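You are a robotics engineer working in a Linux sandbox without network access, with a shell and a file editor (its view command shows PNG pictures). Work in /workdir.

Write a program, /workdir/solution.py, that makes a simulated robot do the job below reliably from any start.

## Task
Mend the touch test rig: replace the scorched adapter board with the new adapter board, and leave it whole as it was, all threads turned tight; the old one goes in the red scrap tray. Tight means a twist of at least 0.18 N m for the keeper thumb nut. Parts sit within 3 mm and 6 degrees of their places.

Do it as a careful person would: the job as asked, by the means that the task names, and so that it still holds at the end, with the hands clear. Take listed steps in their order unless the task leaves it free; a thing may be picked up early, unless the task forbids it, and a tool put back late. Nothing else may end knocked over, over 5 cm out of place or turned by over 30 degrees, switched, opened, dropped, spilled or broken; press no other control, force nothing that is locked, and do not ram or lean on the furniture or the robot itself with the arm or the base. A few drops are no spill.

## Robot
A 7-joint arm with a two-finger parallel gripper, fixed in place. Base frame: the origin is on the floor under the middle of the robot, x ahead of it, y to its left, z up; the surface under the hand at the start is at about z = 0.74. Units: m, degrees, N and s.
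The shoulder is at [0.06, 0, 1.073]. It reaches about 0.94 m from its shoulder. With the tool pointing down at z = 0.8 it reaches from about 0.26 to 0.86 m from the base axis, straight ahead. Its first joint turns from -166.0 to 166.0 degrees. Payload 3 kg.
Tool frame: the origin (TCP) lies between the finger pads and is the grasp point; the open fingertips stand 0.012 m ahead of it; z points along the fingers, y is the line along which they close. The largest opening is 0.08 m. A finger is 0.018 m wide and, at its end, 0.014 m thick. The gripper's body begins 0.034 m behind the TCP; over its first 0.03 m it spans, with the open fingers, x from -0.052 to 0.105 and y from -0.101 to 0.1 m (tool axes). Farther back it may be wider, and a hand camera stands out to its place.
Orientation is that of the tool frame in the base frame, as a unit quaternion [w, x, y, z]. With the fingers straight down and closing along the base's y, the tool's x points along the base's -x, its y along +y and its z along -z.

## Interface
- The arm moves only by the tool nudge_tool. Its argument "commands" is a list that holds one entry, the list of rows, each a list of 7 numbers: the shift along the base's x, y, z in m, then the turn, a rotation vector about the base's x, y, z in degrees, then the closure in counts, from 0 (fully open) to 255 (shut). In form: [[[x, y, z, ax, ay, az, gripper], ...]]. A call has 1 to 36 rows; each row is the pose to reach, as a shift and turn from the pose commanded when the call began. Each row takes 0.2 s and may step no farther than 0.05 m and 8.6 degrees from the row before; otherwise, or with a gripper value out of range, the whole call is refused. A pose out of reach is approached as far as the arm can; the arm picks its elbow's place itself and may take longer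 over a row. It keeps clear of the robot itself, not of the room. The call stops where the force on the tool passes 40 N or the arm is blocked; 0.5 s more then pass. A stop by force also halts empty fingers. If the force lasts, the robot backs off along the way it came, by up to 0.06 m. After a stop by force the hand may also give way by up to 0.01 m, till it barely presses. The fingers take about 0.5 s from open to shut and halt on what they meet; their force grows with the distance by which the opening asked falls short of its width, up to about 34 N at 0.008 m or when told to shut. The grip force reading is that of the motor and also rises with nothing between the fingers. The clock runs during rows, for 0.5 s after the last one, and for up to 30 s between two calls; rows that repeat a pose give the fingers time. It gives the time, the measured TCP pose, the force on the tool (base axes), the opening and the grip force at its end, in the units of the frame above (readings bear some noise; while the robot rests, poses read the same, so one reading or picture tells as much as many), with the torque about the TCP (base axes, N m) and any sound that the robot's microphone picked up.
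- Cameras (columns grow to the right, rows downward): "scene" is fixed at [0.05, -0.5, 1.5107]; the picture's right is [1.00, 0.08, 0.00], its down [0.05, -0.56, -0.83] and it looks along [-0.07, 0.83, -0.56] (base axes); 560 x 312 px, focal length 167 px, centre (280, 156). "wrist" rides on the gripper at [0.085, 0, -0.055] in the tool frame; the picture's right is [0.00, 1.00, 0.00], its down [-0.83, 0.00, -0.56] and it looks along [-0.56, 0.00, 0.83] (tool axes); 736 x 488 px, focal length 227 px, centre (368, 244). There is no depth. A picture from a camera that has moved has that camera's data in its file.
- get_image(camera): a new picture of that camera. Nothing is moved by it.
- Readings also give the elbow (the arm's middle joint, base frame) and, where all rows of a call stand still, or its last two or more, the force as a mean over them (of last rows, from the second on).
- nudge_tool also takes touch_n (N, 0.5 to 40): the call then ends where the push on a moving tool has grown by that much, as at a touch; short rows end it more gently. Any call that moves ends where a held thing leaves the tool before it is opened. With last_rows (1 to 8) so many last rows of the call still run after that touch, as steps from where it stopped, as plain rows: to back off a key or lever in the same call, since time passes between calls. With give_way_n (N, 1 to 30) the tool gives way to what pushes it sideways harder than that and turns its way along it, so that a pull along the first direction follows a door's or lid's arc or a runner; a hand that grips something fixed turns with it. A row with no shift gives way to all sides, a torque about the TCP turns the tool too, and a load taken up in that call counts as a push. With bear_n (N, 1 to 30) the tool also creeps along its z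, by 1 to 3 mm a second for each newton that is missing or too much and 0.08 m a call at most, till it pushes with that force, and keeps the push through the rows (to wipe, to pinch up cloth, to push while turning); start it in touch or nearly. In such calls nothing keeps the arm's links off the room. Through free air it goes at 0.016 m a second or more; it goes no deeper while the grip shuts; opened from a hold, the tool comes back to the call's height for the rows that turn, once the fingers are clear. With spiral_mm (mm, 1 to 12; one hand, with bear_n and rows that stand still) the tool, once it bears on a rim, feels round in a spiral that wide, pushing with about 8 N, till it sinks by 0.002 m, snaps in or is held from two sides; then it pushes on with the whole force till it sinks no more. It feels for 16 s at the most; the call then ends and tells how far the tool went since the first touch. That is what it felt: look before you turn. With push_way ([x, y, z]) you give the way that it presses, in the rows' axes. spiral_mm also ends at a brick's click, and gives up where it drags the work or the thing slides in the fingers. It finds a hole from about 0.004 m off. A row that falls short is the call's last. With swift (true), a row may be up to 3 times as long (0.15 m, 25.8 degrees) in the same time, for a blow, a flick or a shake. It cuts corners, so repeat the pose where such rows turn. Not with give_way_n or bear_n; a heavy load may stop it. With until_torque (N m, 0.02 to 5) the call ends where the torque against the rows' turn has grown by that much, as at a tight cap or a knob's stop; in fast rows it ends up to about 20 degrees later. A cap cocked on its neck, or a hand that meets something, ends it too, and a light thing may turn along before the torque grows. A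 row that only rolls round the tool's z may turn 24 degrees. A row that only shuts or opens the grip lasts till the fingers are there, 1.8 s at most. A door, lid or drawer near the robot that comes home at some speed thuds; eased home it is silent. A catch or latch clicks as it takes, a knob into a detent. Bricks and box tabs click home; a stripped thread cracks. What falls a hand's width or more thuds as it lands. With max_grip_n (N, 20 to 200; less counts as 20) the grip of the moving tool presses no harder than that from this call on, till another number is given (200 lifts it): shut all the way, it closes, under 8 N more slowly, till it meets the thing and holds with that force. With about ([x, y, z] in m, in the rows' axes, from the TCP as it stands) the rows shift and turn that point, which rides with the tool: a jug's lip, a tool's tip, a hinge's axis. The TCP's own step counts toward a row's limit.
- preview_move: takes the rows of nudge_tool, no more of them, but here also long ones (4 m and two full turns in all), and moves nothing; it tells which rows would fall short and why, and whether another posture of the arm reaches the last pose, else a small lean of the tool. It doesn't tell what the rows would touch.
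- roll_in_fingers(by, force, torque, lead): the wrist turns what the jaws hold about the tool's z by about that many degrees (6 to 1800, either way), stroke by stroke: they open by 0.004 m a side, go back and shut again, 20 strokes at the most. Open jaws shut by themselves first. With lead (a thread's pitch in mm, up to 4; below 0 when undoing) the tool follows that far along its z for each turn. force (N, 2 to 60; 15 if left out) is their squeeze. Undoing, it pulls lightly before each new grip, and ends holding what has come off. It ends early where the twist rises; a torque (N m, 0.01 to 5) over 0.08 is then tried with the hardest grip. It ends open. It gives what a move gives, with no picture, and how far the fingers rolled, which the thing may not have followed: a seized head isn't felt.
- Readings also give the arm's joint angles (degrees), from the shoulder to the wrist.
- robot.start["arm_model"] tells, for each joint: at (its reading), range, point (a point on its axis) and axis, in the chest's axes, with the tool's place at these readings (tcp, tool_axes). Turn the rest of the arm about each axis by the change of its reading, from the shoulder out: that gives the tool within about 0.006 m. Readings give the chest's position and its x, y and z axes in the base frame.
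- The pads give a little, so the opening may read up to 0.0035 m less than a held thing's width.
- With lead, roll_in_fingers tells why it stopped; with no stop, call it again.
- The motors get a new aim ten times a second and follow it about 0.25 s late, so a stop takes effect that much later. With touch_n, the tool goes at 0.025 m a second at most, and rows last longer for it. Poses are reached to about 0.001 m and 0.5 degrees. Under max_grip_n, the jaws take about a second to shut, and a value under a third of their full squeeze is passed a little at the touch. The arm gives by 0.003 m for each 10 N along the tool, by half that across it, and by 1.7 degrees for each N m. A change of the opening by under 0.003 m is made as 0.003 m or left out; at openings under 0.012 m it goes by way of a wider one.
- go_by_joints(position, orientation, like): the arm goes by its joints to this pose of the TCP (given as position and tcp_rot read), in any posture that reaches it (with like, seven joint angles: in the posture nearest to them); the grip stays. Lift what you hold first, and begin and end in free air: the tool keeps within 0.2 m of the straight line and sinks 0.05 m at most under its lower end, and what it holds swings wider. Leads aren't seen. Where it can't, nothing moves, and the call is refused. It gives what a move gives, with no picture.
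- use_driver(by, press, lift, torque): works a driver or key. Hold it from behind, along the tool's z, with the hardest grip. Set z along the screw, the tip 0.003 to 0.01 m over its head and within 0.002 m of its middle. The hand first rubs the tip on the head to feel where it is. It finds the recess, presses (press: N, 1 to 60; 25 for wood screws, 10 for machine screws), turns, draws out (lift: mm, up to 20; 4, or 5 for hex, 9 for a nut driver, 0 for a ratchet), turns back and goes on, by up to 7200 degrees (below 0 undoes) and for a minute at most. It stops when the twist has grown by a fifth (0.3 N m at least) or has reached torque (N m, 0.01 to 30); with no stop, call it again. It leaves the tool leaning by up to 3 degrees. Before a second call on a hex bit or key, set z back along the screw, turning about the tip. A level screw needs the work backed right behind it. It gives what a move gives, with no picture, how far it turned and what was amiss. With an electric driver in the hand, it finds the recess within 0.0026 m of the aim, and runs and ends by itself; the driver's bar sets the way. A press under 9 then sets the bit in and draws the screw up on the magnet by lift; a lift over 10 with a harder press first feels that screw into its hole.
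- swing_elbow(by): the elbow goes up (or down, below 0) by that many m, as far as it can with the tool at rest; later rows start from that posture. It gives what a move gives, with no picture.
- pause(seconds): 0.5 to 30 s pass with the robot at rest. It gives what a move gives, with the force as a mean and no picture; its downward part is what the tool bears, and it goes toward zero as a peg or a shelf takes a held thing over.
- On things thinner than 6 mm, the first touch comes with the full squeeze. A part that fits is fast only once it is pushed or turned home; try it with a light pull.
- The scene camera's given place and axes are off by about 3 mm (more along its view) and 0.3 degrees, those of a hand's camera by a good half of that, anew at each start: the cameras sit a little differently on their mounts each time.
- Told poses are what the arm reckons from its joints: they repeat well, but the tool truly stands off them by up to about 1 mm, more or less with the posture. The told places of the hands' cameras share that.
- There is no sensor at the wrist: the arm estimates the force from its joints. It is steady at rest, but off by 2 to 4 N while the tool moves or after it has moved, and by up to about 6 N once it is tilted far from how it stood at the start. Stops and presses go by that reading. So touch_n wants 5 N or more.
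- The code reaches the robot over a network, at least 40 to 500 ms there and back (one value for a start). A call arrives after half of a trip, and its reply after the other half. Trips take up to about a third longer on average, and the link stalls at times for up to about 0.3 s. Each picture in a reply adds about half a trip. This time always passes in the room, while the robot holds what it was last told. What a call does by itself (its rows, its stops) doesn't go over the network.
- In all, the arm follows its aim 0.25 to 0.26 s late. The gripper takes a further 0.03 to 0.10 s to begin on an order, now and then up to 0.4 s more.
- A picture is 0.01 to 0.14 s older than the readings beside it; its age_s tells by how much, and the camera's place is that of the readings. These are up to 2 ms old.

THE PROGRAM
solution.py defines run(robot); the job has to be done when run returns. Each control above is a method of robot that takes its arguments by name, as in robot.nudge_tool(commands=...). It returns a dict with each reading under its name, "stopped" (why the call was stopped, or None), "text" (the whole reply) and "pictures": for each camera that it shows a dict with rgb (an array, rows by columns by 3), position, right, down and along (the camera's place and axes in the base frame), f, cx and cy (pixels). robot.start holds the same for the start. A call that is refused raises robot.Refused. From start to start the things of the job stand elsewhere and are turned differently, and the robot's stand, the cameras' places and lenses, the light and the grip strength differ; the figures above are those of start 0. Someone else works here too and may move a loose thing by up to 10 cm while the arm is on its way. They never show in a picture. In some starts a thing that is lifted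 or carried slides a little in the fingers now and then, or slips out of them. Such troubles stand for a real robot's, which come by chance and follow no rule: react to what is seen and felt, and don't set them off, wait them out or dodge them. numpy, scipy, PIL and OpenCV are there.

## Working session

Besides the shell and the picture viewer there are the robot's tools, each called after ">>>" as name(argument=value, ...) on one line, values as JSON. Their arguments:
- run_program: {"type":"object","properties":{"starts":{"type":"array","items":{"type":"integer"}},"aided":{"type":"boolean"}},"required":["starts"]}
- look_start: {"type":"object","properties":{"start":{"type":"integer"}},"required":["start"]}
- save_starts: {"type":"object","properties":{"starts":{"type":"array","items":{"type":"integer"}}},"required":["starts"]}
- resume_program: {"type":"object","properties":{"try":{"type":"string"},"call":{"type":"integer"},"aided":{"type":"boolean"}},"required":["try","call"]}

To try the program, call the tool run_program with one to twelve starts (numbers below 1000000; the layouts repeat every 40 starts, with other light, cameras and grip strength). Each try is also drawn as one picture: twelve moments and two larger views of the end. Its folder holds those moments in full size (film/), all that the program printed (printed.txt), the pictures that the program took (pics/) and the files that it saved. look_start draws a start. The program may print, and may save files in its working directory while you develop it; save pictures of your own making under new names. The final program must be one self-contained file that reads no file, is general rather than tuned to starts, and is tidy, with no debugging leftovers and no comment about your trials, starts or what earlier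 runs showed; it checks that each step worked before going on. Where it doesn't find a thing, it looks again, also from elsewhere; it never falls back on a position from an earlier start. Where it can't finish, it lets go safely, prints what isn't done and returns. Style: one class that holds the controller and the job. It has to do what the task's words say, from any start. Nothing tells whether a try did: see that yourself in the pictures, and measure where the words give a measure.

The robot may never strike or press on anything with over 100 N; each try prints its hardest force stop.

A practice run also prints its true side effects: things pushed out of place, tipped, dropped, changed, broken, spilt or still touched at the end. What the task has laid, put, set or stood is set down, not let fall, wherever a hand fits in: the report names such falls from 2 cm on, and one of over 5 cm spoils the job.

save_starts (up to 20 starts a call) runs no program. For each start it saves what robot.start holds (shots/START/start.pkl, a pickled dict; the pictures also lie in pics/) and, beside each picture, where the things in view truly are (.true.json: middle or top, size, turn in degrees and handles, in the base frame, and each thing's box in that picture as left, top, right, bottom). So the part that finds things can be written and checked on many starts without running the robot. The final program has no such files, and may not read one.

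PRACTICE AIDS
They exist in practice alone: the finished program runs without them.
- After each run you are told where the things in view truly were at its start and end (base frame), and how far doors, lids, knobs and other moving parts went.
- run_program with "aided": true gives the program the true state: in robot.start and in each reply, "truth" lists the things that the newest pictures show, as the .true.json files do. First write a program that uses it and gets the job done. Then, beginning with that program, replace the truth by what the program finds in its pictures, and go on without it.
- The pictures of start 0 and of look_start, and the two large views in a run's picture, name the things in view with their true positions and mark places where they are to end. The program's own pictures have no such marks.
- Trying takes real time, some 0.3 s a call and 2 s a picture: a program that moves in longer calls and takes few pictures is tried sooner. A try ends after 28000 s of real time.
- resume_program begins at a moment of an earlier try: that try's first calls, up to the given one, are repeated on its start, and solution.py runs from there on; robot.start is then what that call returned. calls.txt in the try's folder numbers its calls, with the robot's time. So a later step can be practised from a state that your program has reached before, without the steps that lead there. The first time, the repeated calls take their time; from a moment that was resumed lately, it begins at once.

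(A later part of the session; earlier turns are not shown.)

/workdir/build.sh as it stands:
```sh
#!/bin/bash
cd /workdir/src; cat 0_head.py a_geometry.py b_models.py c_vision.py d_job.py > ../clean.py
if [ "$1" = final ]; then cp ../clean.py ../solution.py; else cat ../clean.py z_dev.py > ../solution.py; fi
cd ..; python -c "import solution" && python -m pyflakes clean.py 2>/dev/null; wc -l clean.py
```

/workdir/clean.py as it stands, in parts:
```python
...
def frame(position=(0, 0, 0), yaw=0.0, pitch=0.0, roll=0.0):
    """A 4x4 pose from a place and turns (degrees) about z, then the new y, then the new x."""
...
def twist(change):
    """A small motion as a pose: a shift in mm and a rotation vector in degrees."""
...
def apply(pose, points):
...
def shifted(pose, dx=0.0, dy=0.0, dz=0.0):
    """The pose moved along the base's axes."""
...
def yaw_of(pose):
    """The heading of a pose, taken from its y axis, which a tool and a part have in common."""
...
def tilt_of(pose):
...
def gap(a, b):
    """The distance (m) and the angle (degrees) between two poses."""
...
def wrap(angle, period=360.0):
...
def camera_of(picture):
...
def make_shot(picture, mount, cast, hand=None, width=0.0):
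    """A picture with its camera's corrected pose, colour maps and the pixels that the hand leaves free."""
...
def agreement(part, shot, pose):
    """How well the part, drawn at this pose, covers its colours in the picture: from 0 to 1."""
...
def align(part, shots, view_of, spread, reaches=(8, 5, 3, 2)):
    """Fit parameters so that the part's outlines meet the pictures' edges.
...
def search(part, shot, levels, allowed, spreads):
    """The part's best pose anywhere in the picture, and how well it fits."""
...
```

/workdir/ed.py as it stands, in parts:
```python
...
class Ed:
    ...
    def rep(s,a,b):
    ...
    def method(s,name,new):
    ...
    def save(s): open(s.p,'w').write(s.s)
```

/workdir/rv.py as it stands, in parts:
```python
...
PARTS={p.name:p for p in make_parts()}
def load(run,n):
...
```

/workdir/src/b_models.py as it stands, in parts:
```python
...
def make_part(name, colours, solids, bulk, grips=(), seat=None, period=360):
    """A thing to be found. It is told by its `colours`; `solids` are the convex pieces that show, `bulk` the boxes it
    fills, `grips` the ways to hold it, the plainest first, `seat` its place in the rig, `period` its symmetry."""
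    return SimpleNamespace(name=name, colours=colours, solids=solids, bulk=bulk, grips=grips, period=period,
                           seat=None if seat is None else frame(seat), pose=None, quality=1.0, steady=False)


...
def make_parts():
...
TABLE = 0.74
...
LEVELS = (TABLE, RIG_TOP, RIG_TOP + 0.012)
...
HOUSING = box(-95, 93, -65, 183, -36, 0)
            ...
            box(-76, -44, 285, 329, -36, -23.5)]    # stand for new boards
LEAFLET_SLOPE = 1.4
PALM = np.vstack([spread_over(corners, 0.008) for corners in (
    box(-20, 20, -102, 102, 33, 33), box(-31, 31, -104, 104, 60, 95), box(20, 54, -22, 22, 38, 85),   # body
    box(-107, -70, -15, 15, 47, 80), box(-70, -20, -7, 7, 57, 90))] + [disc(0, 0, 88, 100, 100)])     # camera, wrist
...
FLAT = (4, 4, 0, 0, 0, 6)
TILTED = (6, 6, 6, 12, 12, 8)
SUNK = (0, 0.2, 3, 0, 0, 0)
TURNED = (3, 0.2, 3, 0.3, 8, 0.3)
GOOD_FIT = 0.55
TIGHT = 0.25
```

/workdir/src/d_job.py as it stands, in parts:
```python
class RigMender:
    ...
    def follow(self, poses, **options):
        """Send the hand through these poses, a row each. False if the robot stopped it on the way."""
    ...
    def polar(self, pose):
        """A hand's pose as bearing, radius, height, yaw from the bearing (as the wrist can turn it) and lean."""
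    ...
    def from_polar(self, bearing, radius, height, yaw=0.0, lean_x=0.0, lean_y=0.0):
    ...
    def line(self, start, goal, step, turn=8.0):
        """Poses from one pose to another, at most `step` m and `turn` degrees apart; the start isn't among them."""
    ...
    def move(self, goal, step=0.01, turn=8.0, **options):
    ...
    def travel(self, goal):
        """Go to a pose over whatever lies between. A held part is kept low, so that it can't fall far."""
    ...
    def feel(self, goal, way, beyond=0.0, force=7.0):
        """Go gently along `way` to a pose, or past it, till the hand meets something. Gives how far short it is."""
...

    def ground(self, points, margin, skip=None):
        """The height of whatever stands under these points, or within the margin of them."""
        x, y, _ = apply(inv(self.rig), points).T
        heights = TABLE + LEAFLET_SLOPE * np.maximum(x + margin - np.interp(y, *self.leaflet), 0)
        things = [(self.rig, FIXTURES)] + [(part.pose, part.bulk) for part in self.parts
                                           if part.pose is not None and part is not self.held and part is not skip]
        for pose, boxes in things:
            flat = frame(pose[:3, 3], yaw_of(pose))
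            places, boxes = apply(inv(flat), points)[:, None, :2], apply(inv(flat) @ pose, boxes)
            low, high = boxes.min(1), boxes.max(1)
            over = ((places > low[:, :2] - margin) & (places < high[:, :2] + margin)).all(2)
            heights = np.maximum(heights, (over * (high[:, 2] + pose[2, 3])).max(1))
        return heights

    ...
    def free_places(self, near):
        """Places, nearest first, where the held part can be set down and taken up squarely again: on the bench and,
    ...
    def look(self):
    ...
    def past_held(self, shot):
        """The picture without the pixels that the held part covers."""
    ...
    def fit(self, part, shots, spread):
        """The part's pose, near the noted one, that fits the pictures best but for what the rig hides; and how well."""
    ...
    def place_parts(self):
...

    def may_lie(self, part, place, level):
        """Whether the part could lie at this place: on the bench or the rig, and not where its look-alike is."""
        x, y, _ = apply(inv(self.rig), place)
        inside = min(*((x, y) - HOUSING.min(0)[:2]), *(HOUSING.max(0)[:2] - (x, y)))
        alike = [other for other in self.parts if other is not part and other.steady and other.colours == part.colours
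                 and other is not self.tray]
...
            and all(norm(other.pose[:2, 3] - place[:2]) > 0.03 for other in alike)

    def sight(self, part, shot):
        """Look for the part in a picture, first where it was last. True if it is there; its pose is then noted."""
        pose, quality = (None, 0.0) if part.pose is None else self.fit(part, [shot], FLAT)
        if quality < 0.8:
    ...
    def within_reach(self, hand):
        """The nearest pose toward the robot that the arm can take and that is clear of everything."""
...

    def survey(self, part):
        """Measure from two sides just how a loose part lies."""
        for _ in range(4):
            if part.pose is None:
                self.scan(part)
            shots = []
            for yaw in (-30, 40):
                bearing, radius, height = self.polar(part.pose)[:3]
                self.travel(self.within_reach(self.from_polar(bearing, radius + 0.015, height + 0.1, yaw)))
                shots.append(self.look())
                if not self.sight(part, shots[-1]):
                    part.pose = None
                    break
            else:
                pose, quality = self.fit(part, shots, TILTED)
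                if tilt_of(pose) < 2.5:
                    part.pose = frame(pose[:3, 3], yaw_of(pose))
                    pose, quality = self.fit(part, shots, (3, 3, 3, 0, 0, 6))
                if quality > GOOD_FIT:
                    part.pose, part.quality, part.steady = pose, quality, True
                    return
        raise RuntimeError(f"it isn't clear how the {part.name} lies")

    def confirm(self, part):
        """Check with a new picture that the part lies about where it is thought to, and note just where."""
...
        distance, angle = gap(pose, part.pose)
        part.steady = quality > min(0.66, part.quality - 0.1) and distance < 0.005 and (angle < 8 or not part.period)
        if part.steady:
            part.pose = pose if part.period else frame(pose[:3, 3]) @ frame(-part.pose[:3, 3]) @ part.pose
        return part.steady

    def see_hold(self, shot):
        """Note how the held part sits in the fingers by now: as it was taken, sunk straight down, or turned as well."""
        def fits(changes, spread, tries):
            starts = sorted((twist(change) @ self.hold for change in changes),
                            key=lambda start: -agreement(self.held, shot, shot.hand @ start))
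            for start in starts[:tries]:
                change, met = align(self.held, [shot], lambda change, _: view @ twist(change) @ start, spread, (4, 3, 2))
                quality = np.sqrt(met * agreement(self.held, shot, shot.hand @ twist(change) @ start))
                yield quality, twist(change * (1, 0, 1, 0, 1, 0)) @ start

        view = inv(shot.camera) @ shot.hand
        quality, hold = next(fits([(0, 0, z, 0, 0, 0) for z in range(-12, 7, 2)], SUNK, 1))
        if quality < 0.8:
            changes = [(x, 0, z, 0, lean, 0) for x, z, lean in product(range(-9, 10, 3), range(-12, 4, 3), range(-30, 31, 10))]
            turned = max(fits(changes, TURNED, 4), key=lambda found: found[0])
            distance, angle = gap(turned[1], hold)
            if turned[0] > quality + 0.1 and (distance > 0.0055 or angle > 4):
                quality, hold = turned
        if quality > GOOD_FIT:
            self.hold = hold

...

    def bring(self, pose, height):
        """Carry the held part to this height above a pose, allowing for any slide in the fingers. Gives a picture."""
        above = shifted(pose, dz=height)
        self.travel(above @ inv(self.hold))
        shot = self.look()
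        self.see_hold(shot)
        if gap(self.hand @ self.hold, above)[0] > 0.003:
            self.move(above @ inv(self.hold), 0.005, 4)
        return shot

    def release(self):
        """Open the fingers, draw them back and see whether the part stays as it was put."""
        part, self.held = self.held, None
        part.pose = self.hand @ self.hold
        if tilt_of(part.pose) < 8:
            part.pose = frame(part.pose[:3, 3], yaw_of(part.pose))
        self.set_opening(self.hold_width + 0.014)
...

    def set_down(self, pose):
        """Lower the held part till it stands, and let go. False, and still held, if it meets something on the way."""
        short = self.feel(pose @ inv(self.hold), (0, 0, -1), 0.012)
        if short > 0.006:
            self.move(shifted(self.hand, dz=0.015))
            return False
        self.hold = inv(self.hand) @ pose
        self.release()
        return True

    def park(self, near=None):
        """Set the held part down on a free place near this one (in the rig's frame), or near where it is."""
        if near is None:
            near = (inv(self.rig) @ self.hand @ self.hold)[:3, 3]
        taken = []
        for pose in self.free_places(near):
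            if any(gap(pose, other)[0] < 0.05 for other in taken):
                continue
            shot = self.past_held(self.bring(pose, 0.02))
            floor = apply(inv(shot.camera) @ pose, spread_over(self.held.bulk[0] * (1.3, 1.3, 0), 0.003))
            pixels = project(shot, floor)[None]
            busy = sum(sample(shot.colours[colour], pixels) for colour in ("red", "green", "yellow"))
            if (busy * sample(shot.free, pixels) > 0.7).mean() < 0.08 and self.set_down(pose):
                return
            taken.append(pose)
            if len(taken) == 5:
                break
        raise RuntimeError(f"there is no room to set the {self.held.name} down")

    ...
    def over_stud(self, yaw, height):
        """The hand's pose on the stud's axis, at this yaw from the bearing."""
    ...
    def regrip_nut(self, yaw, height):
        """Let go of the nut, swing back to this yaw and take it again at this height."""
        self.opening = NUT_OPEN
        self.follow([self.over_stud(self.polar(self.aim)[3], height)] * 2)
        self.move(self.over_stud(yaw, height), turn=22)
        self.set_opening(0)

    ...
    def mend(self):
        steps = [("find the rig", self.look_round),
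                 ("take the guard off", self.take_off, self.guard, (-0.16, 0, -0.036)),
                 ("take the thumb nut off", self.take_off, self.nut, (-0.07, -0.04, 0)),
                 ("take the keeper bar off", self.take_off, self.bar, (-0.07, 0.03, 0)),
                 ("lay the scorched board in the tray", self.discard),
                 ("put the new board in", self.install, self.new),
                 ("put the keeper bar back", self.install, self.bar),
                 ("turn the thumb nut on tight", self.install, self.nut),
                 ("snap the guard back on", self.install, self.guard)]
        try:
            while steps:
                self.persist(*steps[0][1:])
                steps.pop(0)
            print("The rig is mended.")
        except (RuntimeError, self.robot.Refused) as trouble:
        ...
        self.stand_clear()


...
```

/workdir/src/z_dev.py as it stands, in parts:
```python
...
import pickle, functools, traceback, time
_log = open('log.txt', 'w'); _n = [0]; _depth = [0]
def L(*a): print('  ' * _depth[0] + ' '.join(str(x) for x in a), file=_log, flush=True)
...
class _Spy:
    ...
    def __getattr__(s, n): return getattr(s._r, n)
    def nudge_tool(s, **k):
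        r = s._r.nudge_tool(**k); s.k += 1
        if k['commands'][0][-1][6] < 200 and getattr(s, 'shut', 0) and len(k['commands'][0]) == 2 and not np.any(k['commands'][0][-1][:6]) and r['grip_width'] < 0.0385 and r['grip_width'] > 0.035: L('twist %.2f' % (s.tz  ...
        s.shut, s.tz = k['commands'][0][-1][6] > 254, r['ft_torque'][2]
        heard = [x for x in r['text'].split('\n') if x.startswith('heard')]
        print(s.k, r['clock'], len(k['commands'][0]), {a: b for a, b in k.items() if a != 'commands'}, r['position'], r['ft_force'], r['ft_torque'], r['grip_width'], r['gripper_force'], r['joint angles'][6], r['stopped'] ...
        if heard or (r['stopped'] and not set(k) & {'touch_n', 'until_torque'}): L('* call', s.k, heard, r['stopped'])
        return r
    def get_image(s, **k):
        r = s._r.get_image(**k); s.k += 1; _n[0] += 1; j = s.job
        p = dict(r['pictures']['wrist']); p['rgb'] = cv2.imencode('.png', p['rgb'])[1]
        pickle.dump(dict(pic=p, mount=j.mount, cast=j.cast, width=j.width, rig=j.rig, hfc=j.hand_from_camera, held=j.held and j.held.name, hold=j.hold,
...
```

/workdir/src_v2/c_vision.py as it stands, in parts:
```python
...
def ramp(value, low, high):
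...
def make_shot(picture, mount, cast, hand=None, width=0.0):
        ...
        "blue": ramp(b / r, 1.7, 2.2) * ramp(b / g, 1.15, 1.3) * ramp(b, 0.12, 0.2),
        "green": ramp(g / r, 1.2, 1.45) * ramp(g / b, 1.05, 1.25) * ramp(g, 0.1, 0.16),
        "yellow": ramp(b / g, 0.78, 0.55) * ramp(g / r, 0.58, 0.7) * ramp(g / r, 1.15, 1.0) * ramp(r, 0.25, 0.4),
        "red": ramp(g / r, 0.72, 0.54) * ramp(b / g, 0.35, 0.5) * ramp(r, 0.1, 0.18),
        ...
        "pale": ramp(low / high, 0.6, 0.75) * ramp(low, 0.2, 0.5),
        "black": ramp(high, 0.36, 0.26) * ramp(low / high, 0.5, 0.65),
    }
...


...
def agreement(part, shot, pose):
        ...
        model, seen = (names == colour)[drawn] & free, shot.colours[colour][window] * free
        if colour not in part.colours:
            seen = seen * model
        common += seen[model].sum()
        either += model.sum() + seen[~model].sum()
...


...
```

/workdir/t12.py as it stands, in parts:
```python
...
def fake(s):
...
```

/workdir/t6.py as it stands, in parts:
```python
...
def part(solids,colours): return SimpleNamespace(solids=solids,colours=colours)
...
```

View /workdir/v/a.png

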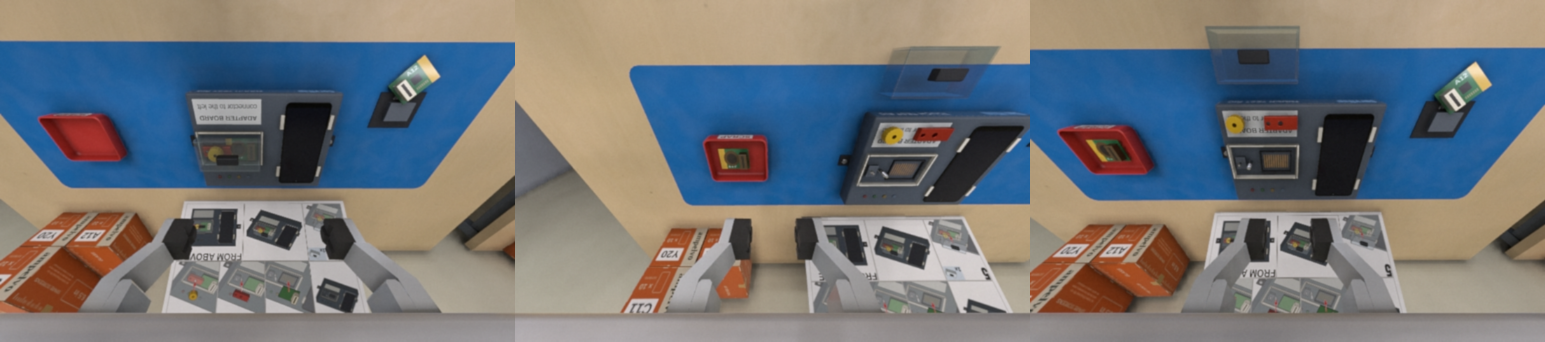

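```bash
cd /workdir && grep -c "passed its limit" runs/01[79]_*/rows.txt | grep -v ":0"; cat > bench.py <<'EOF'
from rv import *
import sys
from multiprocessing import Pool
NM={'guard':'clear guard','thumb nut':'keeper thumb nut','keeper bar':'keeper bar','scorched board':'scorched adapter board','new board':'new adapter board'}
def jobs():
    import re
    for D in sorted(glob.glob('/workdir/runs/0*')):
        if not os.path.exists(D+'/log.txt') or int(D.split('/')[-1][:3])<17: continue
        n=0
        for l in open(D+'/log.txt'):
            m=re.search(r'\[pic (\d+)\]',l)
            if m: n=int(m.group(1))
            m=re.match(r' *(confirm|sight) (guard|thumb nut|keeper bar|scorched board|new board) ',l)
            if m: yield D.split('/')[-1],n,m.group(1),m.group(2)
def one(a):
    run,n,kind,name=a
    d=pickle.load(open(f'/workdir/runs/{run}/shot_%03d.pkl'%n,'rb'))
    if 'poses' not in d or d['rig'] is None: return
    p=d['pic']; p['rgb']=cv2.imdecode(p['rgb'],1)
    sh=make_shot(p,d['mount'],d['cast'],camera_of(p)@d['hfc'],d['width'])
    t=[x for x in d['truth'] or [] if x['name']==NM[name] and 'centre' in x]
    if not t or t[0]['tilt']>2: return
    t=t[0]; part=PARTS[name]; cz={'guard':25.5,'thumb nut':7.5,'keeper bar':4.5}.get(name,9)/1000
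    part.pose=frame(np.array(t['centre'])-(0,0,cz),t['yaw']+90); j=object.__new__(RigMender); j.rig=d['rig']
    if d['poses'][name] is not None and abs(d['poses'][name][2,3]-part.pose[2,3])<0.0015: part.pose[2,3]=d['poses'][name][2,3]
    pose,q=j.fit(part,[sh],FLAT)
    return (*a,round(q,2),round(gap(pose,part.pose)[0]*1e3,1))
import os
if __name__=='__main__':
    with Pool(2) as P: R=[r for r in P.map(one,list(jobs()),8) if r]
    pickle.dump(R,open('bench.pkl','wb'))
    for name in NM:
        for kind in ('confirm','sight'):
            q=np.array([r[4] for r in R if r[3]==name and r[2]==kind]); e=np.array([r[5] for r in R if r[3]==name and r[2]==kind])
            if len(q): print(name,kind,len(q),'q',np.percentile(q,(0,5,25,50)).round(2),'err',np.percentile(e,(50,95,100)).round(1))
    for r in sorted(R,key=lambda r:r[4])[:int(sys.argv[1])]: print(*r,end=' | ')
EOF
time python bench.py 40
```

```text
runs/017_start2/rows.txt:1
guard confirm 119 q [0.91 0.93 0.94 0.95] err [0.6 1.4 1.8]
guard sight 6 q [0.77 0.8  0.89 0.9 ] err [0.6 0.8 0.8]
thumb nut confirm 117 q [0.87 0.9  0.92 0.92] err [0.7 1.4 2. ]
thumb nut sight 2 q [0.89 0.89 0.89 0.9 ] err [1.4 1.4 1.4]
keeper bar confirm 119 q [0.71 0.83 0.86 0.89] err [0.7 1.5 1.8]
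keeper bar sight 6 q [0.78 0.78 0.79 0.82] err [0.6 1.5 1.5]
scorched board confirm 62 q [0.7  0.71 0.74 0.76] err [0.7 1.6 2.1]
new board confirm 105 q [0.55 0.59 0.78 0.82] err [0.7 1.8 2.6]
new board sight 115 q [0.   0.66 0.78 0.86] err [0.7 2.1 5.2]
017_start11 5 sight new board 0.0 0.0 | 017_start14 5 sight new board 0.0 0.0 | 017_start2 5 sight new board 0.0 0.0 | 022_start21 32 confirm new board 0.55 0.6 | 022_start21 47 confirm new board 0.56 0.7 | 022_start21 29 confirm new board 0.57 0.7 | 022_start21 35 confirm new board 0.57 0.5 | 022_start21 23 confirm new board 0.58 0.4 | 022_start21 26 confirm new board 0.59 0.8 | 017_start0 5 sight new board 0.6 3.0 | 022_start16 5 sight new board 0.6 0.6 | 022_start21 20 confirm new board 0.6 0.6 | 022_start21 38 confirm new board 0.6 0.5 | 022_start21 41 confirm new board 0.6 0.7 | 022_start21 44 confirm new board 0.6 0.6 | 022_start6 23 confirm new board 0.62 1.9 | 019_start16 5 sight new board 0.64 0.5 | 022_start6 26 confirm new board 0.64 2.6 | 022_start6 31 confirm new board 0.65 0.8 | 017_start9 5 sight new board 0.67 1.7 | 022_start6 29 confirm new board 0.67 1.8 | 019_start39 23 confirm new board 0.69 0.7 | 019_start16 17 confirm scorched board 0.7 1.0 | 017_start10 5 sight new board 0.71 2.8 | 017_start11 29 confirm keeper bar 0.71 0.4 | 017_start15 21 confirm scorched board 0.71 0.0 | 019_start1 17 confirm scorched board 0.71 1.3 | 019_start33 22 confirm new board 0.71 0.5 | 022_start16 17 confirm scorched board 0.71 0.4 | 022_start30 17 confirm scorched board 0.71 1.0 | 017_start14 22 confirm scorched board 0.72 0.4 | 022_start6 17 confirm scorched board 0.72 0.6 | 017_start12 27 confirm scorched board 0.73 1.2 | 017_start5 19 confirm scorched board 0.73 0.1 | 017_start5 22 confirm scorched board 0.73 1.1 |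 017_start7 23 confirm scorched board 0.73 1.0 | 019_start1 5 sight new board 0.73 2.6 | 019_start17 17 confirm scorched board 0.73 0.3 | 019_start24 5 sight new board 0.73 2.3 | 019_start33 17 confirm scorched board 0.73 0.5 | 
real	0m13.693s
user	0m23.910s
sys	0m2.936s
```

```bash
cd /workdir && cat > bench2.py <<'EOF'
from bench import *
def two(a):
    run,n,kind,name=a
    d=pickle.load(open(f'/workdir/runs/{run}/shot_%03d.pkl'%n,'rb'))
    if 'poses' not in d or d['rig'] is None: return
    p=d['pic']; p['rgb']=cv2.imdecode(p['rgb'],1)
    sh=make_shot(p,d['mount'],d['cast'],camera_of(p)@d['hfc'],d['width'])
    j=object.__new__(RigMender); j.rig=d['rig']; j.parts=make_parts(); j.guard,j.nut,j.bar,j.old,j.new,j.tray=j.parts
    for q in j.parts: q.pose=d['poses'][q.name]; q.steady=q.pose is not None
    part=next(q for q in j.parts if q.name==name); part.pose=None
    t=[x for x in d['truth'] or [] if x['name']==NM[name] and 'centre' in x]
    pose,q=search(part,sh,LEVELS,lambda place,level:j.may_lie(part,place,level),[FLAT,TILTED])
    cz={'guard':25.5,'thumb nut':7.5,'keeper bar':4.5}.get(name,9)/1000
    e=-1 if not t else 999 if pose is None else norm(apply(pose,(0,0,cz))-t[0]['centre'])*1e3
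    y=0 if e in(-1,999) or not part.period else wrap(yaw_of(pose)-t[0]['yaw']-90,part.period)
    return (*a,round(q,2),round(e),round(y))
if __name__=='__main__':
    J=[a for a in jobs() if a[2]=='sight']
    with Pool(2) as P: R=[r for r in P.map(two,J,4) if r]
    print(len(R),'found',sum(r[4]>GOOD_FIT and 0<=r[5]<15 and abs(r[6])<12 for r in R))
    for r in R:
        if (r[4]>GOOD_FIT)!=(0<=r[5]<15 and abs(r[6])<12) or (r[4]<=GOOD_FIT and r[5]>=0) : print(*r,end=' | ')
EOF
time python bench2.py
python - <<'EOF'
from ed import Ed
e=Ed('c_vision.py')
e.rep('''        "green": ramp(g / r, 1.2, 1.45) * ramp(g / b, 1.05, 1.25) * ramp(g, 0.1, 0.16),
''','''        "green": np.maximum(ramp(g / r, 1.2, 1.45) * ramp(g / b, 1.05, 1.25) * ramp(g, 0.1, 0.16),
                            ramp(g - r, 0.04, 0.09) * ramp(g - b, 0.02, 0.06)),
''')
e.rep('''        if colour not in part.colours:
            seen = seen * model
''','''        seen = np.where(model, np.maximum(seen, 0.5 * shot.colours["glare"][window]), seen * (colour in part.colours))
''')
e.rep('''        "black": ramp''','''        "glare": ramp(low / high, 0.6, 0.75) * ramp(low, 0.4, 0.6),
        "black": ramp''')
e.save()
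EOF
./build.sh; python bench.py 14; echo; python bench2.py
```

```text
199 found 150
017_start10 5 sight new board 0.36 13 24 | 017_start11 5 sight new board 0.0 999 0 | 017_start12 51 sight guard 0.37 146 -3 | 017_start12 52 sight guard 0.44 87 -88 | 017_start12 53 sight guard 0.3 173 87 | 017_start12 54 sight guard 0.3 414 -4 | 017_start12 55 sight guard 0.51 335 81 | 017_start12 56 sight guard 0.54 389 89 | 017_start12 57 sight guard 0.74 522 -86 | 017_start12 58 sight guard 0.0 999 0 | 017_start12 59 sight guard 0.43 88 -89 | 017_start12 60 sight guard 0.3 413 -5 | 017_start12 61 sight guard 0.32 173 85 | 017_start12 62 sight guard 0.55 336 78 | 017_start12 63 sight guard 0.82 183 36 | 017_start12 64 sight guard 0.5 368 -82 | 017_start12 65 sight guard 0.32 174 84 | 017_start12 66 sight guard 0.3 415 -13 | 017_start12 67 sight guard 0.49 335 79 | 017_start12 68 sight guard 0.46 93 -5 | 017_start12 69 sight guard 0.47 389 90 | 017_start12 70 sight guard 0.73 522 85 | 017_start12 71 sight guard 0.0 999 0 | 017_start13 5 sight new board 0.0 999 0 | 017_start14 5 sight new board 0.0 999 0 | 017_start15 5 sight new board 0.39 13 93 | 017_start2 5 sight new board 0.0 999 0 | 017_start3 5 sight new board 0.0 999 0 | 017_start7 5 sight new board 0.0 999 0 | 022_start16 37 sight guard 0.61 348 -68 | 022_start16 38 sight guard 0.4 639 -55 | 022_start16 39 sight guard 0.4 395 68 | 022_start16 40 sight guard 0.45 243 -8 | 022_start16 41 sight guard 0.46 384 64 | 022_start16 42 sight guard 0.52 385 78 | 022_start16 43 sight guard 0.36 404 -87 | 022_start16 44 sight guard 0.66 328 68 | 022_start16 45 sight guard 0.0 999 0 | 022_start16 46 sight guard 0.45 242 -7 | 022_start16 47 sight guard 0.3 389 -6 | 022_start16 48 sight guard 0.59 391 73 | 022_start16 49 sight guard 0.81 391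 60 | 022_start16 50 sight guard 0.23 311 74 | 022_start16 51 sight guard 0.64 390 81 | 022_start16 52 sight guard 0.8 392 61 | 022_start16 53 sight guard 0.31 408 -67 | 022_start30 5 sight new board 0.0 999 0 | 022_start30 18 sight new board 0.24 340 -134 | 022_start30 19 sight new board 0.0 999 0 | 1105 clean.py
guard confirm 119 q [0.91 0.93 0.94 0.95] err [0.6 1.4 1.8]
guard sight 6 q [0.78 0.81 0.89 0.9 ] err [0.6 0.8 0.8]
thumb nut confirm 117 q [0.87 0.9  0.92 0.93] err [0.7 1.4 2. ]
thumb nut sight 2 q [0.89 0.89 0.89 0.9 ] err [1.4 1.4 1.4]
keeper bar confirm 119 q [0.71 0.83 0.87 0.9 ] err [0.7 1.5 1.8]
keeper bar sight 6 q [0.78 0.78 0.79 0.82] err [0.6 1.5 1.5]
scorched board confirm 62 q [0.72 0.74 0.76 0.79] err [0.7 1.6 2. ]
new board confirm 105 q [0.7  0.73 0.82 0.85] err [0.7 1.8 2.6]
new board sight 115 q [0.   0.7  0.82 0.89] err [0.7 2.1 5.2]
017_start11 5 sight new board 0.0 0.0 | 017_start14 5 sight new board 0.0 0.0 | 017_start2 5 sight new board 0.0 0.0 | 017_start0 5 sight new board 0.61 3.0 | 022_start16 5 sight new board 0.64 0.4 | 019_start16 5 sight new board 0.67 0.5 | 022_start6 23 confirm new board 0.7 1.9 | 022_start6 31 confirm new board 0.7 0.8 | 017_start11 29 confirm keeper bar 0.71 0.4 | 017_start9 5 sight new board 0.71 1.7 | 019_start17 17 confirm scorched board 0.72 0.3 | 022_start6 26 confirm new board 0.72 2.6 | 017_start15 21 confirm scorched board 0.73 0.0 | 022_start21 32 confirm new board 0.73 0.6 | 
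199 found 151
017_start10 5 sight new board 0.6 11 -18 | 017_start11 5 sight new board 0.0 999 0 | 017_start12 51 sight guard 0.39 146 -3 | 017_start12 52 sight guard 0.44 87 -88 | 017_start12 53 sight guard 0.32 173 87 | 017_start12 54 sight guard 0.32 414 -4 | 017_start12 55 sight guard 0.51 335 81 | 017_start12 56 sight guard 0.48 192 85 | 017_start12 57 sight guard 0.74 522 -86 | 017_start12 58 sight guard 0.0 999 0 | 017_start12 59 sight guard 0.43 88 -89 | 017_start12 60 sight guard 0.32 413 -5 | 017_start12 61 sight guard 0.33 173 85 | 017_start12 62 sight guard 0.55 336 78 | 017_start12 63 sight guard 0.83 183 36 | 017_start12 64 sight guard 0.5 368 -82 | 017_start12 65 sight guard 0.33 174 84 | 017_start12 66 sight guard 0.32 413 -6 | 017_start12 67 sight guard 0.49 335 79 | 017_start12 68 sight guard 0.46 93 -5 | 017_start12 69 sight guard 0.47 389 90 | 017_start12 70 sight guard 0.73 522 85 | 017_start12 71 sight guard 0.0 999 0 | 017_start13 5 sight new board 0.0 999 0 | 017_start14 5 sight new board 0.0 999 0 | 017_start15 5 sight new board 0.62 23 4 | 017_start2 5 sight new board 0.0 999 0 | 017_start3 5 sight new board 0.62 19 -132 | 017_start7 5 sight new board 0.0 999 0 | 022_start16 37 sight guard 0.62 348 -68 | 022_start16 38 sight guard 0.46 639 -55 | 022_start16 39 sight guard 0.0 400 -8 | 022_start16 40 sight guard 0.45 243 -8 | 022_start16 41 sight guard 0.46 384 64 | 022_start16 42 sight guard 0.52 385 78 | 022_start16 43 sight guard 0.52 292 81 | 022_start16 44 sight guard 0.67 328 68 | 022_start16 45 sight guard 0.0 999 0 | 022_start16 46 sight guard 0.45 242 -7 | 022_start16 47 sight guard 0.34 385 39 | 022_start16 48 sight guard 0.0 400 -8 | 022_start16 49 sight guard 0.82 391 60 | 022_start16 50 sight guard 0.42 405 58 | 022_start16 51 sight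 guard 0.64 390 81 | 022_start16 52 sight guard 0.81 392 61 | 022_start16 53 sight guard 0.34 404 -78 | 022_start30 5 sight new board 0.42 3 12 | 022_start30 18 sight new board 0.27 340 -134 | 
real	0m20.926s
user	0m40.078s
sys	0m1.177s
```

```bash
cd /workdir && python - <<'EOF'
from ed import Ed
e=Ed('b_models.py')
e.rep("TURNED = (3, 0.2, 3, 0.3, 8, 0.3)\n","")
e.rep("pose=None, quality=1.0, steady=False)","pose=None, steady=False, doubts=0)")
e.rep("LEAFLET_SLOPE = 1.4\n","LEAFLET_SLOPE = 1.4\nGUARD_LANE = [(-0.062, -0.005, 0.02), (-0.062, -0.135, 0.0)]\n")
e.save()
e=Ed('d_job.py')
e.method('see_hold','''
    def see_hold(self, shot):
        """Note how far the held part has sunk in the fingers by now."""
        start = max((shifted(self.hold, dz=dz) for dz in np.arange(-0.012, 0.007, 0.002)),
                    key=lambda hold: agreement(self.held, shot, shot.hand @ hold))
        view = inv(shot.camera) @ shot.hand
        change, met = align(self.held, [shot], lambda change, _: view @ twist(change) @ start, SUNK, (4, 3, 2))
        if np.sqrt(met * agreement(self.held, shot, shot.hand @ twist(change) @ start)) > GOOD_FIT:
            self.hold = shifted(start, dz=change[2] / 1000)
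''')
e.method('confirm','''
    def confirm(self, part):
        """Check with a new picture that the part lies about where it is thought to, and note just where. Less is asked
        of the picture each time that a survey has had to settle the matter, as this view may be a poor one."""
        pose, quality = self.fit(part, [self.look()], FLAT)
        distance, angle = gap(pose, part.pose)
        part.steady = quality > 0.62 - 0.12 * part.doubts and distance < 0.005 and (angle < 8 or not part.period)
        part.doubts = 0 if part.steady else part.doubts + 1
        if part.steady and quality > 0.72:
            part.pose = pose if part.period else frame(pose[:3, 3]) @ frame(-part.pose[:3, 3]) @ part.pose
        return part.steady
''')
e.method('survey','''
    def survey(self, part):
        """Measure from two sides just how a loose part lies."""
        part.steady = False
        for attempt, yaws in enumerate(((-30, 40), (-55, 15), (70, 0), (-15, 55))):
            if attempt or part.pose is None:
                self.scan(part, attempt)
            shots = []
            for yaw in yaws:
                bearing, radius, height = self.polar(part.pose)[:3]
                self.travel(self.within_reach(self.from_polar(bearing, radius + 0.015, height + 0.1, yaw)))
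                shots.append(self.look())
                if not self.sight(part, shots[-1]):
                    break
            else:
                pose, quality = self.fit(part, shots, TILTED)
                if tilt_of(pose) < 2.5:
                    part.pose = frame(pose[:3, 3], yaw_of(pose))
                    pose, quality = self.fit(part, shots, (3, 3, 3, 0, 0, 6))
                if quality > GOOD_FIT:
                    part.pose, part.steady = pose, True
                    return
        raise RuntimeError(f"it isn't clear how the {part.name} lies")
''')
e.method('scan','''
    def scan(self, part, skip=0):
        """Look for the part all over the bench, the nearest views to its last place first, or after `skip` others."""
        views = [self.rig @ frame((x, y, 0.19), yaw) for x, y, yaw in (
            (-0.06, 0.04, 0), (-0.08, 0.3, 0), (-0.08, -0.22, 0), (-0.2, 0.05, 0), (-0.04, 0.12, 70), (-0.04, -0.02, -60))]
        last = self.rig if part.pose is None else part.pose
        views.sort(key=lambda view: gap(view, last)[0])
        for view in views[skip:] + views[:skip]:
            self.travel(self.within_reach(view))
            shot = self.look()
            if self.sight(part, self.past_held(shot) if self.held else shot):
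                return
        raise RuntimeError(f"the {part.name} isn't to be seen")
''')
e.rep("self.scan(part, attempt)","self.scan(part, max(attempt - 1, 0))")
e.method('may_lie','''
    def may_lie(self, part, place, level):
        """Whether the part could lie at this place: on the bench or the rig, not too far from where it was, and not
        where its look-alike is."""
        x, y, _ = apply(inv(self.rig), place)
        inside = min(*((x, y) - HOUSING.min(0)[:2]), *(HOUSING.max(0)[:2] - (x, y)))
        alike = [other for other in self.parts if other is not part and other.steady and other.colours == part.colours
                 and other is not self.tray]
        return -0.45 < x < 0.125 and abs(y) < 0.6 and (inside > -0.02 if level > TABLE else inside < 0.005) \\
            and (part.pose is None or norm(part.pose[:2, 3] - place[:2]) < 0.25) \\
            and all(norm(other.pose[:2, 3] - place[:2]) > 0.03 for other in alike)
''')
e.method('bring','''
    def bring(self, pose, height):
        """Carry the held part to this height above a pose, allowing for any slide in the fingers. Gives a picture.
        The guard crosses the rig's edge end first, as it would topple if it fell there sideways."""
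        now = self.hand @ self.hold
        if self.held is self.guard and self.over_rig(now) != self.over_rig(pose):
            for place in GUARD_LANE if self.over_rig(now) else GUARD_LANE[::-1]:
                self.travel(self.rig @ frame(place, 180 * round(yaw_of(inv(self.rig) @ now) / 180)) @ inv(self.hold))
        above = shifted(pose, dz=height)
        self.travel(above @ inv(self.hold))
        shot = self.look()
        self.see_hold(shot)
        if gap(self.hand @ self.hold, above)[0] > 0.003:
            self.move(above @ inv(self.hold), 0.005, 4)
        return shot
''')
e.rep('''    def ground(self''','''    def inset(self, place):
        """How far a place lies within the outline of the rig's housing; below zero outside it."""
        place = apply(inv(self.rig), place)
        return min(*(place - HOUSING.min(0))[:2], *(HOUSING.max(0) - place)[:2])

    def ground(self''')
e.rep('''        inside = min(*((x, y) - HOUSING.min(0)[:2]), *(HOUSING.max(0)[:2] - (x, y)))
''','''        inside = self.inset(place)
''')
e.rep('''        if self.held is self.guard and self.over_rig(now) != self.over_rig(pose):
            for place in GUARD_LANE if self.over_rig(now) else GUARD_LANE[::-1]:
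''','''        if self.held is self.guard and self.inset(now[:3, 3]) * self.inset(pose[:3, 3]) < 0:
            for place in GUARD_LANE[::1 if self.inset(now[:3, 3]) > 0 else -1]:
''')
e.rep("self.guard, (-0.16, 0, -0.036))","self.guard, (-0.09, -0.16, -0.036))")
e.rep('''    def set_down(self, pose):
        """Lower the held part till it stands, and let go. False, and still held, if it meets something on the way."""
        short = self.feel(pose @ inv(self.hold), (0, 0, -1), 0.012)
        if short > 0.006:
''','''    def set_down(self, pose, early=0.006):
        """Lower the held part till it stands, and let go. False, and still held, if it meets something too early."""
        if self.feel(pose @ inv(self.hold), (0, 0, -1), 0.012) > early:
''')
e.rep("and self.set_down(pose):\n                return\n","and self.set_down(pose, 0.006 * (1 + len(taken))):\n                return\n")
e.rep('''        self.move(self.over_stud(yaw, height), turn=22)
''','''        goal = self.over_stud(yaw, height)
        self.follow(self.line(self.aim, goal, 0.01, 22) + [goal])
''')
e.save()
e=Ed('z_dev.py')
e.rep('''    def nudge_tool(s, **k):
''','''    def nudge_tool(s, **k):
        import sys, random
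        j = s.job; f = sys._getframe(2)
        if DROP and j.held and f.f_code.co_name == 'travel' and len(k['commands'][0]) > 5 and s.__dict__.setdefault('dropped', {}).get(j.held.name, 0) < 2 and random.random() < DROP.get(j.held.name, 0):
            rows = k['commands'][0]; i = random.randrange(1, len(rows) - 2); s.dropped[j.held.name] = s.dropped.get(j.held.name, 0) + 1
            k['commands'][0] = rows = rows[:i + 3]
            for row in rows[i:]: row[6] = 255 * (1 - (j.hold_width + 0.008) / 0.08)
            r = s._r.nudge_tool(**k); s._r.nudge_tool(commands=[[[0, 0, 0.004, 0, 0, 0, rows[-1][6]]]])
            r = s._r.nudge_tool(commands=[[[0, 0, 0, 0, 0, 0, 255]] * 2]); r['stopped'] = 'dropped'; s.k += 3
            L('DROP', j.held.name, 'row', i, 'from', np.round(apply(inv(j.rig), (shifted(j.aim, *rows[i + 0][:3]) @ j.hold)[:3, 3]) * 1000), 'w', r['grip_width']); return r
''')
e.rep("_log = open","DROP = {}\n_log = open")
e.save()
EOF
sed -i "s/^DROP = .*/DROP = {'guard': 0.4, 'thumb nut': 0.6, 'keeper bar': 0.6, 'scorched board': 0.7, 'new board': 0.7}/" src/z_dev.py; ./build.sh; python - <<'EOF'
exec(open('/workdir/t12.py').read().split("if __name__")[0])
for s in (0,16,22,24,30):
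    j,T=fake(s); j.place_parts(); j.held=j.guard; j.hold=inv(j.guard.grips[0].pose); j.hold_width=j.width=0.036; j.hand=j.rig@frame((0,0,0.064))
    p=next(j.free_places((-0.09,-0.16,-0.036))); print(s,np.round((inv(j.rig)@p)[:3,3]*1e3),yaw_of(inv(j.rig)@p))
EOF
```

```text
1108 clean.py
0 [ -90. -160.  -36.] -29.999999999999996
16 [ -90. -160.  -36.] -29.999999999999993
22 [ -90. -160.  -36.] -29.999999999999996
24 [ -90. -160.  -36.] -29.999999999999996
30 [ -90. -160.  -36.] -29.999999999999993
```

```bash
cd /workdir && sed -i "s/self.guard, (-0.09, -0.16, -0.036))/self.guard, (-0.11, -0.16, -0.036))/" src/d_job.py && ./build.sh && cat > drops.sh <<'EOF'
#!/bin/bash
for d in /workdir/runs/$1_start*; do echo "== $(basename $d): $(tail -1 $d/log.txt) $(grep -h "Giving\|mended" $d/printed.txt | cut -c1-70)"; python - $d <<'PY'
import sys,re
L=open(sys.argv[1]+'/log.txt').read().split('\n')
K={'guard':'guard','thumb':'nut','keeper':'bar','scorched':'scorched','new':'new'}
for i,l in enumerate(L):
    if 'DROP' in l or 'left the tool' in l:
        key=K.get(l.split()[1],'guard|nut|bar|scorched|new'); t=s=''; ex=[]
        for m in L[i+1:]:
            if 'DROP' in m or ('held (' in m): break
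            g=re.search(r' (%s)\([^)]*\)'%key,m)
            if g and not t: t=g.group(0)
            if 'survey' in m and not s and '!!' not in m: s=m[m.index('('):]
            if '!!' in m and 'slipped' not in m: ex.append(m.split('Error(')[-1][1:45])
        print('  ',i+1,l.strip()[5:].split(' w ')[0][:50],'->',t,s,*ex[:3])
PY
done
EOF
chmod +x drops.sh
```

```text
1108 clean.py
```

>>> run_program(starts=[6,21,25,26,27,28,29,31], aided=true)

```text
start 6: the program ran to its end; ended at 248 s after 133 calls; force stops 0; side effects: none; picture: runs/023_start6/film.png
truly, at the start (base frame, m): new adapter board middle [0.623, 0.536, 0.755], turned -79.0 degrees; keeper bar middle [0.664, 0.162, 0.786], turned -90.0 degrees; keeper thumb nut middle [0.664, 0.161, 0.798], turned -90.0 degrees; clear guard middle [0.664, 0.185, 0.802], turned -90.0 degrees; scorched adapter board middle [0.664, 0.205, 0.785], turned -90.0 degrees; red scrap tray top [0.654, -0.1, 0.744], turned -90.0 degrees
truly, at the end (base frame, m): new adapter board middle [0.623, 0.536, 0.755], turned -79.0 degrees; keeper bar middle [0.56, 0.211, 0.75], turned -82.0 degrees; keeper thumb nut middle [0.593, 0.149, 0.783], turned 102.0 degrees; clear guard middle [0.555, 0.025, 0.765], turned -90.0 degrees; scorched adapter board middle [0.664, 0.205, 0.785], turned -90.0 degrees; red scrap tray top [0.654, -0.1, 0.744], turned -90.0 degrees; test rig leaflet middle [0.908, 0.211, 0.873], turned -103.0 degrees; red scrap tray middle [0.654, -0.1, 0.752], turned -90.0 degrees
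Trying again: the keeper bar slipped out of the fingers.
Trying again: the keeper bar had to be drawn nearer first.
Giving up: there is no way to take the keeper bar as it lies. Not done: take the keeper bar off; lay the scorched board in the tray; put the new board in; put the keeper bar back; turn the thumb nut on tight; snap the guard back on.

start 21: the program ran to its end; ended at 729 s after 412 calls; force stops 0; side effects: none; picture: runs/023_start21/film.png
truly, at the start (base frame, m): new adapter board middle [0.171, 0.738, 0.749], turned -130.0 degrees; keeper bar middle [0.497, 0.513, 0.786], turned -45.0 degrees; keeper thumb nut middle [0.497, 0.513, 0.798], turned -45.0 degrees; clear guard middle [0.48, 0.53, 0.802], turned -45.0 degrees; scorched adapter board middle [0.466, 0.544, 0.785], turned -45.0 degrees; red scrap tray top [0.675, 0.321, 0.744], turned -45.0 degrees
truly, at the end (base frame, m): new adapter board middle [0.466, 0.544, 0.785], turned -45.0 degrees; keeper bar middle [0.497, 0.513, 0.786], turned -45.0 degrees; keeper thumb nut middle [0.497, 0.513, 0.798], turned 104.0 degrees; clear guard middle [0.48, 0.53, 0.802], turned -45.0 degrees; scorched adapter board middle [0.68, 0.316, 0.753], turned -46.0 degrees; red scrap tray top [0.675, 0.321, 0.744], turned -45.0 degrees; red scrap tray middle [0.675, 0.321, 0.752], turned -45.0 degrees; test rig leaflet middle [0.634, 0.689, 0.873], turned -51.0 degrees
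Trying again: the guard slipped out of the fingers.
Trying again: the guard slipped out of the fingers.
Trying again: the keeper bar slipped out of the fingers.
Trying again: the keeper bar slipped out of the fingers.
Trying again: the new board slipped out of the fingers.
Trying again: the new board slipped out of the fingers.
Trying again: the new board has to be taken anew.
Trying again: the thumb nut slipped out of the fingers.
Trying again: the thumb nut slipped out of the fingers.
Trying again: the thumb nut has to be taken anew.
The rig is mended.

start 25: the program ran to its end; ended at 832 s after 424 calls; force stops 0; side effects: none; picture: runs/023_start25/film.png
truly, at the start (base frame, m): new adapter board middle [0.219, 0.737, 0.749], turned -2.0 degrees; keeper bar middle [0.462, 0.619, 0.786], turned -45.0 degrees; keeper thumb nut middle [0.462, 0.619, 0.798], turned -45.0 degrees; clear guard middle [0.445, 0.636, 0.802], turned -45.0 degrees; scorched adapter board middle [0.431, 0.65, 0.785], turned -45.0 degrees; red scrap tray top [0.639, 0.427, 0.744], turned -45.0 degrees
truly, at the end (base frame, m): new adapter board middle [0.431, 0.65, 0.785], turned -45.0 degrees; keeper bar middle [0.462, 0.619, 0.786], turned -45.0 degrees; keeper thumb nut middle [0.462, 0.619, 0.798], turned -140.0 degrees; clear guard middle [0.445, 0.636, 0.802], turned -45.0 degrees; scorched adapter board middle [0.645, 0.421, 0.753], turned -46.0 degrees; red scrap tray top [0.639, 0.427, 0.744], turned -45.0 degrees; red scrap tray middle [0.639, 0.427, 0.752], turned -45.0 degrees
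Trying again: the guard slipped out of the fingers.
Trying again: the guard slipped out of the fingers.
Trying again: the thumb nut slipped out of the fingers.
Trying again: the keeper bar slipped out of the fingers.
Trying again: the keeper bar slipped out of the fingers.
Trying again: the new board slipped out of the fingers.
Trying again: the new board isn't where it was.
Trying again: the new board isn't where it was.
Trying again: the new board isn't where it was.
Trying again: the new board isn't where it was.
Trying again: the new board isn't where it was.
Trying again: the new board isn't where it was.
Trying again: the new board slipped out of the fingers.
Trying again: the keeper bar isn't where it was.
Trying again: the keeper bar has to be taken anew.
The rig is mended.

start 26: the program ran to its end; ended at 711 s after 392 calls; force stops 0; side effects: none; picture: runs/023_start26/film.png
truly, at the start (base frame, m): new adapter board middle [0.65, 0.247, 0.749], turned 17.0 degrees; keeper bar middle [0.614, -0.038, 0.786], turned -90.0 degrees; keeper thumb nut middle [0.614, -0.039, 0.798], turned -90.0 degrees; clear guard middle [0.614, -0.015, 0.802], turned -90.0 degrees; scorched adapter board middle [0.614, 0.005, 0.785], turned -90.0 degrees; red scrap tray top [0.604, -0.3, 0.744], turned -90.0 degrees
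truly, at the end (base frame, m): new adapter board middle [0.614, 0.005, 0.785], turned -90.0 degrees; keeper bar middle [0.615, -0.039, 0.786], turned -90.0 degrees; keeper thumb nut middle [0.614, -0.039, 0.798], turned 13.0 degrees; clear guard middle [0.614, -0.015, 0.802], turned -90.0 degrees; scorched adapter board middle [0.607, -0.309, 0.753], turned -91.0 degrees; red scrap tray top [0.604, -0.301, 0.744], turned -90.0 degrees; test rig leaflet middle [0.825, 0.008, 0.873], turned -87.0 degrees; red scrap tray middle [0.604, -0.301, 0.752], turned -90.0 degrees
Trying again: the guard slipped out of the fingers.
Trying again: the scorched board slipped out of the fingers.
Trying again: the scorched board slipped out of the fingers.
Trying again: the new board slipped out of the fingers.
Trying again: the new board slipped out of the fingers.
Trying again: the new board slipped out of the fingers.
Trying again: the guard slipped out of the fingers.
Trying again: the guard slipped out of the fingers.
The rig is mended.

start 27: the program ran to its end; ended at 545 s after 269 calls; force stops 0; side effects: none; picture: runs/023_start27/film.png
truly, at the start (base frame, m): new adapter board middle [0.191, 0.743, 0.751], turned 153.0 degrees; keeper bar middle [0.461, 0.619, 0.786], turned -45.0 degrees; keeper thumb nut middle [0.462, 0.619, 0.798], turned -45.0 degrees; clear guard middle [0.445, 0.636, 0.802], turned -45.0 degrees; scorched adapter board middle [0.431, 0.65, 0.785], turned -45.0 degrees; red scrap tray top [0.639, 0.427, 0.744], turned -45.0 degrees; red scrap tray middle [0.639, 0.427, 0.752], turned -45.0 degrees
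truly, at the end (base frame, m): new adapter board middle [0.347, 0.721, 0.785], turned 16.0 degrees; keeper bar middle [0.373, 0.608, 0.78], turned -45.0 degrees; keeper thumb nut middle [0.42, 0.561, 0.783], turned 97.0 degrees; clear guard middle [0.48, 0.445, 0.765], turned -27.0 degrees; scorched adapter board middle [0.645, 0.42, 0.753], turned -46.0 degrees; red scrap tray top [0.639, 0.427, 0.744], turned -45.0 degrees; red scrap tray middle [0.639, 0.427, 0.752], turned -45.0 degrees; test rig leaflet middle [0.626, 0.741, 0.873], turned -46.0 degrees
Trying again: the guard slipped out of the fingers.
Trying again: the guard slipped out of the fingers.
Trying again: the thumb nut slipped out of the fingers.
Trying again: the thumb nut slipped out of the fingers.
Trying again: the keeper bar slipped out of the fingers.
Trying again: the new board slipped out of the fingers.
Trying again: the new board slipped out of the fingers.
Giving up: it isn't clear how the new board lies. Not done: put the new board in; put the keeper bar back; turn the thumb nut on tight; snap the guard back on.

start 28: the program ran to its end; ended at 425 s after 240 calls; force stops 0; side effects: none; picture: runs/023_start28/film.png
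truly, at the start (base frame, m): new adapter board middle [0.683, 0.498, 0.749], turned 33.0 degrees; keeper bar middle [0.664, 0.212, 0.786], turned -90.0 degrees; keeper thumb nut middle [0.664, 0.211, 0.798], turned -90.0 degrees; clear guard middle [0.664, 0.235, 0.802], turned -90.0 degrees; scorched adapter board middle [0.664, 0.255, 0.785], turned -90.0 degrees; red scrap tray top [0.654, -0.05, 0.744], turned -90.0 degrees
truly, at the end (base frame, m): new adapter board middle [0.69, 0.383, 0.785], turned -23.0 degrees; keeper bar middle [0.593, 0.265, 0.78], turned -90.0 degrees; keeper thumb nut middle [0.593, 0.2, 0.783], turned 102.0 degrees; clear guard middle [0.557, 0.075, 0.765], turned -88.0 degrees; scorched adapter board middle [0.655, -0.058, 0.753], turned -91.0 degrees; red scrap tray top [0.654, -0.051, 0.744], turned -91.0 degrees; test rig leaflet middle [0.88, 0.369, 0.873], turned -93.0 degrees; red scrap tray middle [0.654, -0.051, 0.752], turned -91.0 degrees
Trying again: the guard slipped out of the fingers.
Trying again: the guard slipped out of the fingers.
Trying again: the thumb nut slipped out of the fingers.
Trying again: the scorched board slipped out of the fingers.
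Trying again: the scorched board slipped out of the fingers.
Trying again: the new board slipped out of the fingers.
Giving up: it isn't clear how the new board lies. Not done: put the new board in; put the keeper bar back; turn the thumb nut on tight; snap the guard back on.

start 29: the program ran to its end; ended at 643 s after 387 calls; force stops 0; side effects: none; picture: runs/023_start29/film.png
truly, at the start (base frame, m): new adapter board middle [0.11, 0.75, 0.749], turned -172.0 degrees; keeper bar middle [0.461, 0.548, 0.786], turned -45.0 degrees; keeper thumb nut middle [0.462, 0.548, 0.798], turned -45.0 degrees; clear guard middle [0.445, 0.565, 0.802], turned -45.0 degrees; scorched adapter board middle [0.431, 0.579, 0.785], turned -45.0 degrees; red scrap tray top [0.639, 0.356, 0.744], turned -45.0 degrees
truly, at the end (base frame, m): new adapter board middle [0.431, 0.579, 0.785], turned -45.0 degrees; keeper bar middle [0.461, 0.548, 0.786], turned -45.0 degrees; keeper thumb nut middle [0.462, 0.548, 0.798], turned 79.0 degrees; clear guard middle [0.329, 0.378, 0.765], turned -98.0 degrees; scorched adapter board middle [0.628, 0.378, 0.753], turned -43.0 degrees; red scrap tray top [0.639, 0.356, 0.744], turned -45.0 degrees; red scrap tray middle [0.639, 0.356, 0.752], turned -45.0 degrees; test rig leaflet middle [0.596, 0.714, 0.873], turned -41.0 degrees
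Trying again: the scorched board slipped out of the fingers.
Trying again: the new board slipped out of the fingers.
Trying again: the new board slipped out of the fingers.
Trying again: the keeper bar slipped out of the fingers.
Trying again: the keeper bar slipped out of the fingers.
Trying again: the keeper bar has to be taken anew.
Trying again: the thumb nut slipped out of the fingers.
Trying again: the thumb nut slipped out of the fingers.
Trying again: the guard slipped out of the fingers.
Giving up: it isn't clear how the guard lies. Not done: snap the guard back on.

start 31: the program ran to its end; ended at 259 s after 125 calls; force stops 0; side effects: none; picture: runs/023_start31/film.png
truly, at the start (base frame, m): new adapter board middle [0.226, 0.795, 0.749], turned 107.0 degrees; keeper bar middle [0.426, 0.584, 0.786], turned -45.0 degrees; keeper thumb nut middle [0.426, 0.583, 0.798], turned -45.0 degrees; clear guard middle [0.409, 0.6, 0.802], turned -45.0 degrees; scorched adapter board middle [0.395, 0.614, 0.785], turned -45.0 degrees; red scrap tray top [0.604, 0.392, 0.744], turned -45.0 degrees; red scrap tray middle [0.604, 0.392, 0.752], turned -45.0 degrees
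truly, at the end (base frame, m): new adapter board middle [0.226, 0.795, 0.749], turned 107.0 degrees; keeper bar middle [0.427, 0.584, 0.786], turned -46.0 degrees; keeper thumb nut middle [0.411, 0.571, 0.789], turned 134.0 degrees; clear guard middle [0.445, 0.41, 0.765], turned -45.0 degrees; scorched adapter board middle [0.395, 0.614, 0.785], turned -45.0 degrees; red scrap tray top [0.604, 0.392, 0.744], turned -45.0 degrees; red scrap tray middle [0.604, 0.392, 0.752], turned -45.0 degrees; test rig leaflet middle [0.569, 0.815, 0.873], turned -56.0 degrees
Trying again: the thumb nut slipped out of the fingers.
Giving up: it isn't clear how the thumb nut lies. Not done: take the thumb nut off; take the keeper bar off; lay the scorched board in the tray; put the new board in; put the keeper bar back; turn the thumb nut on tight; snap the guard back on.
```

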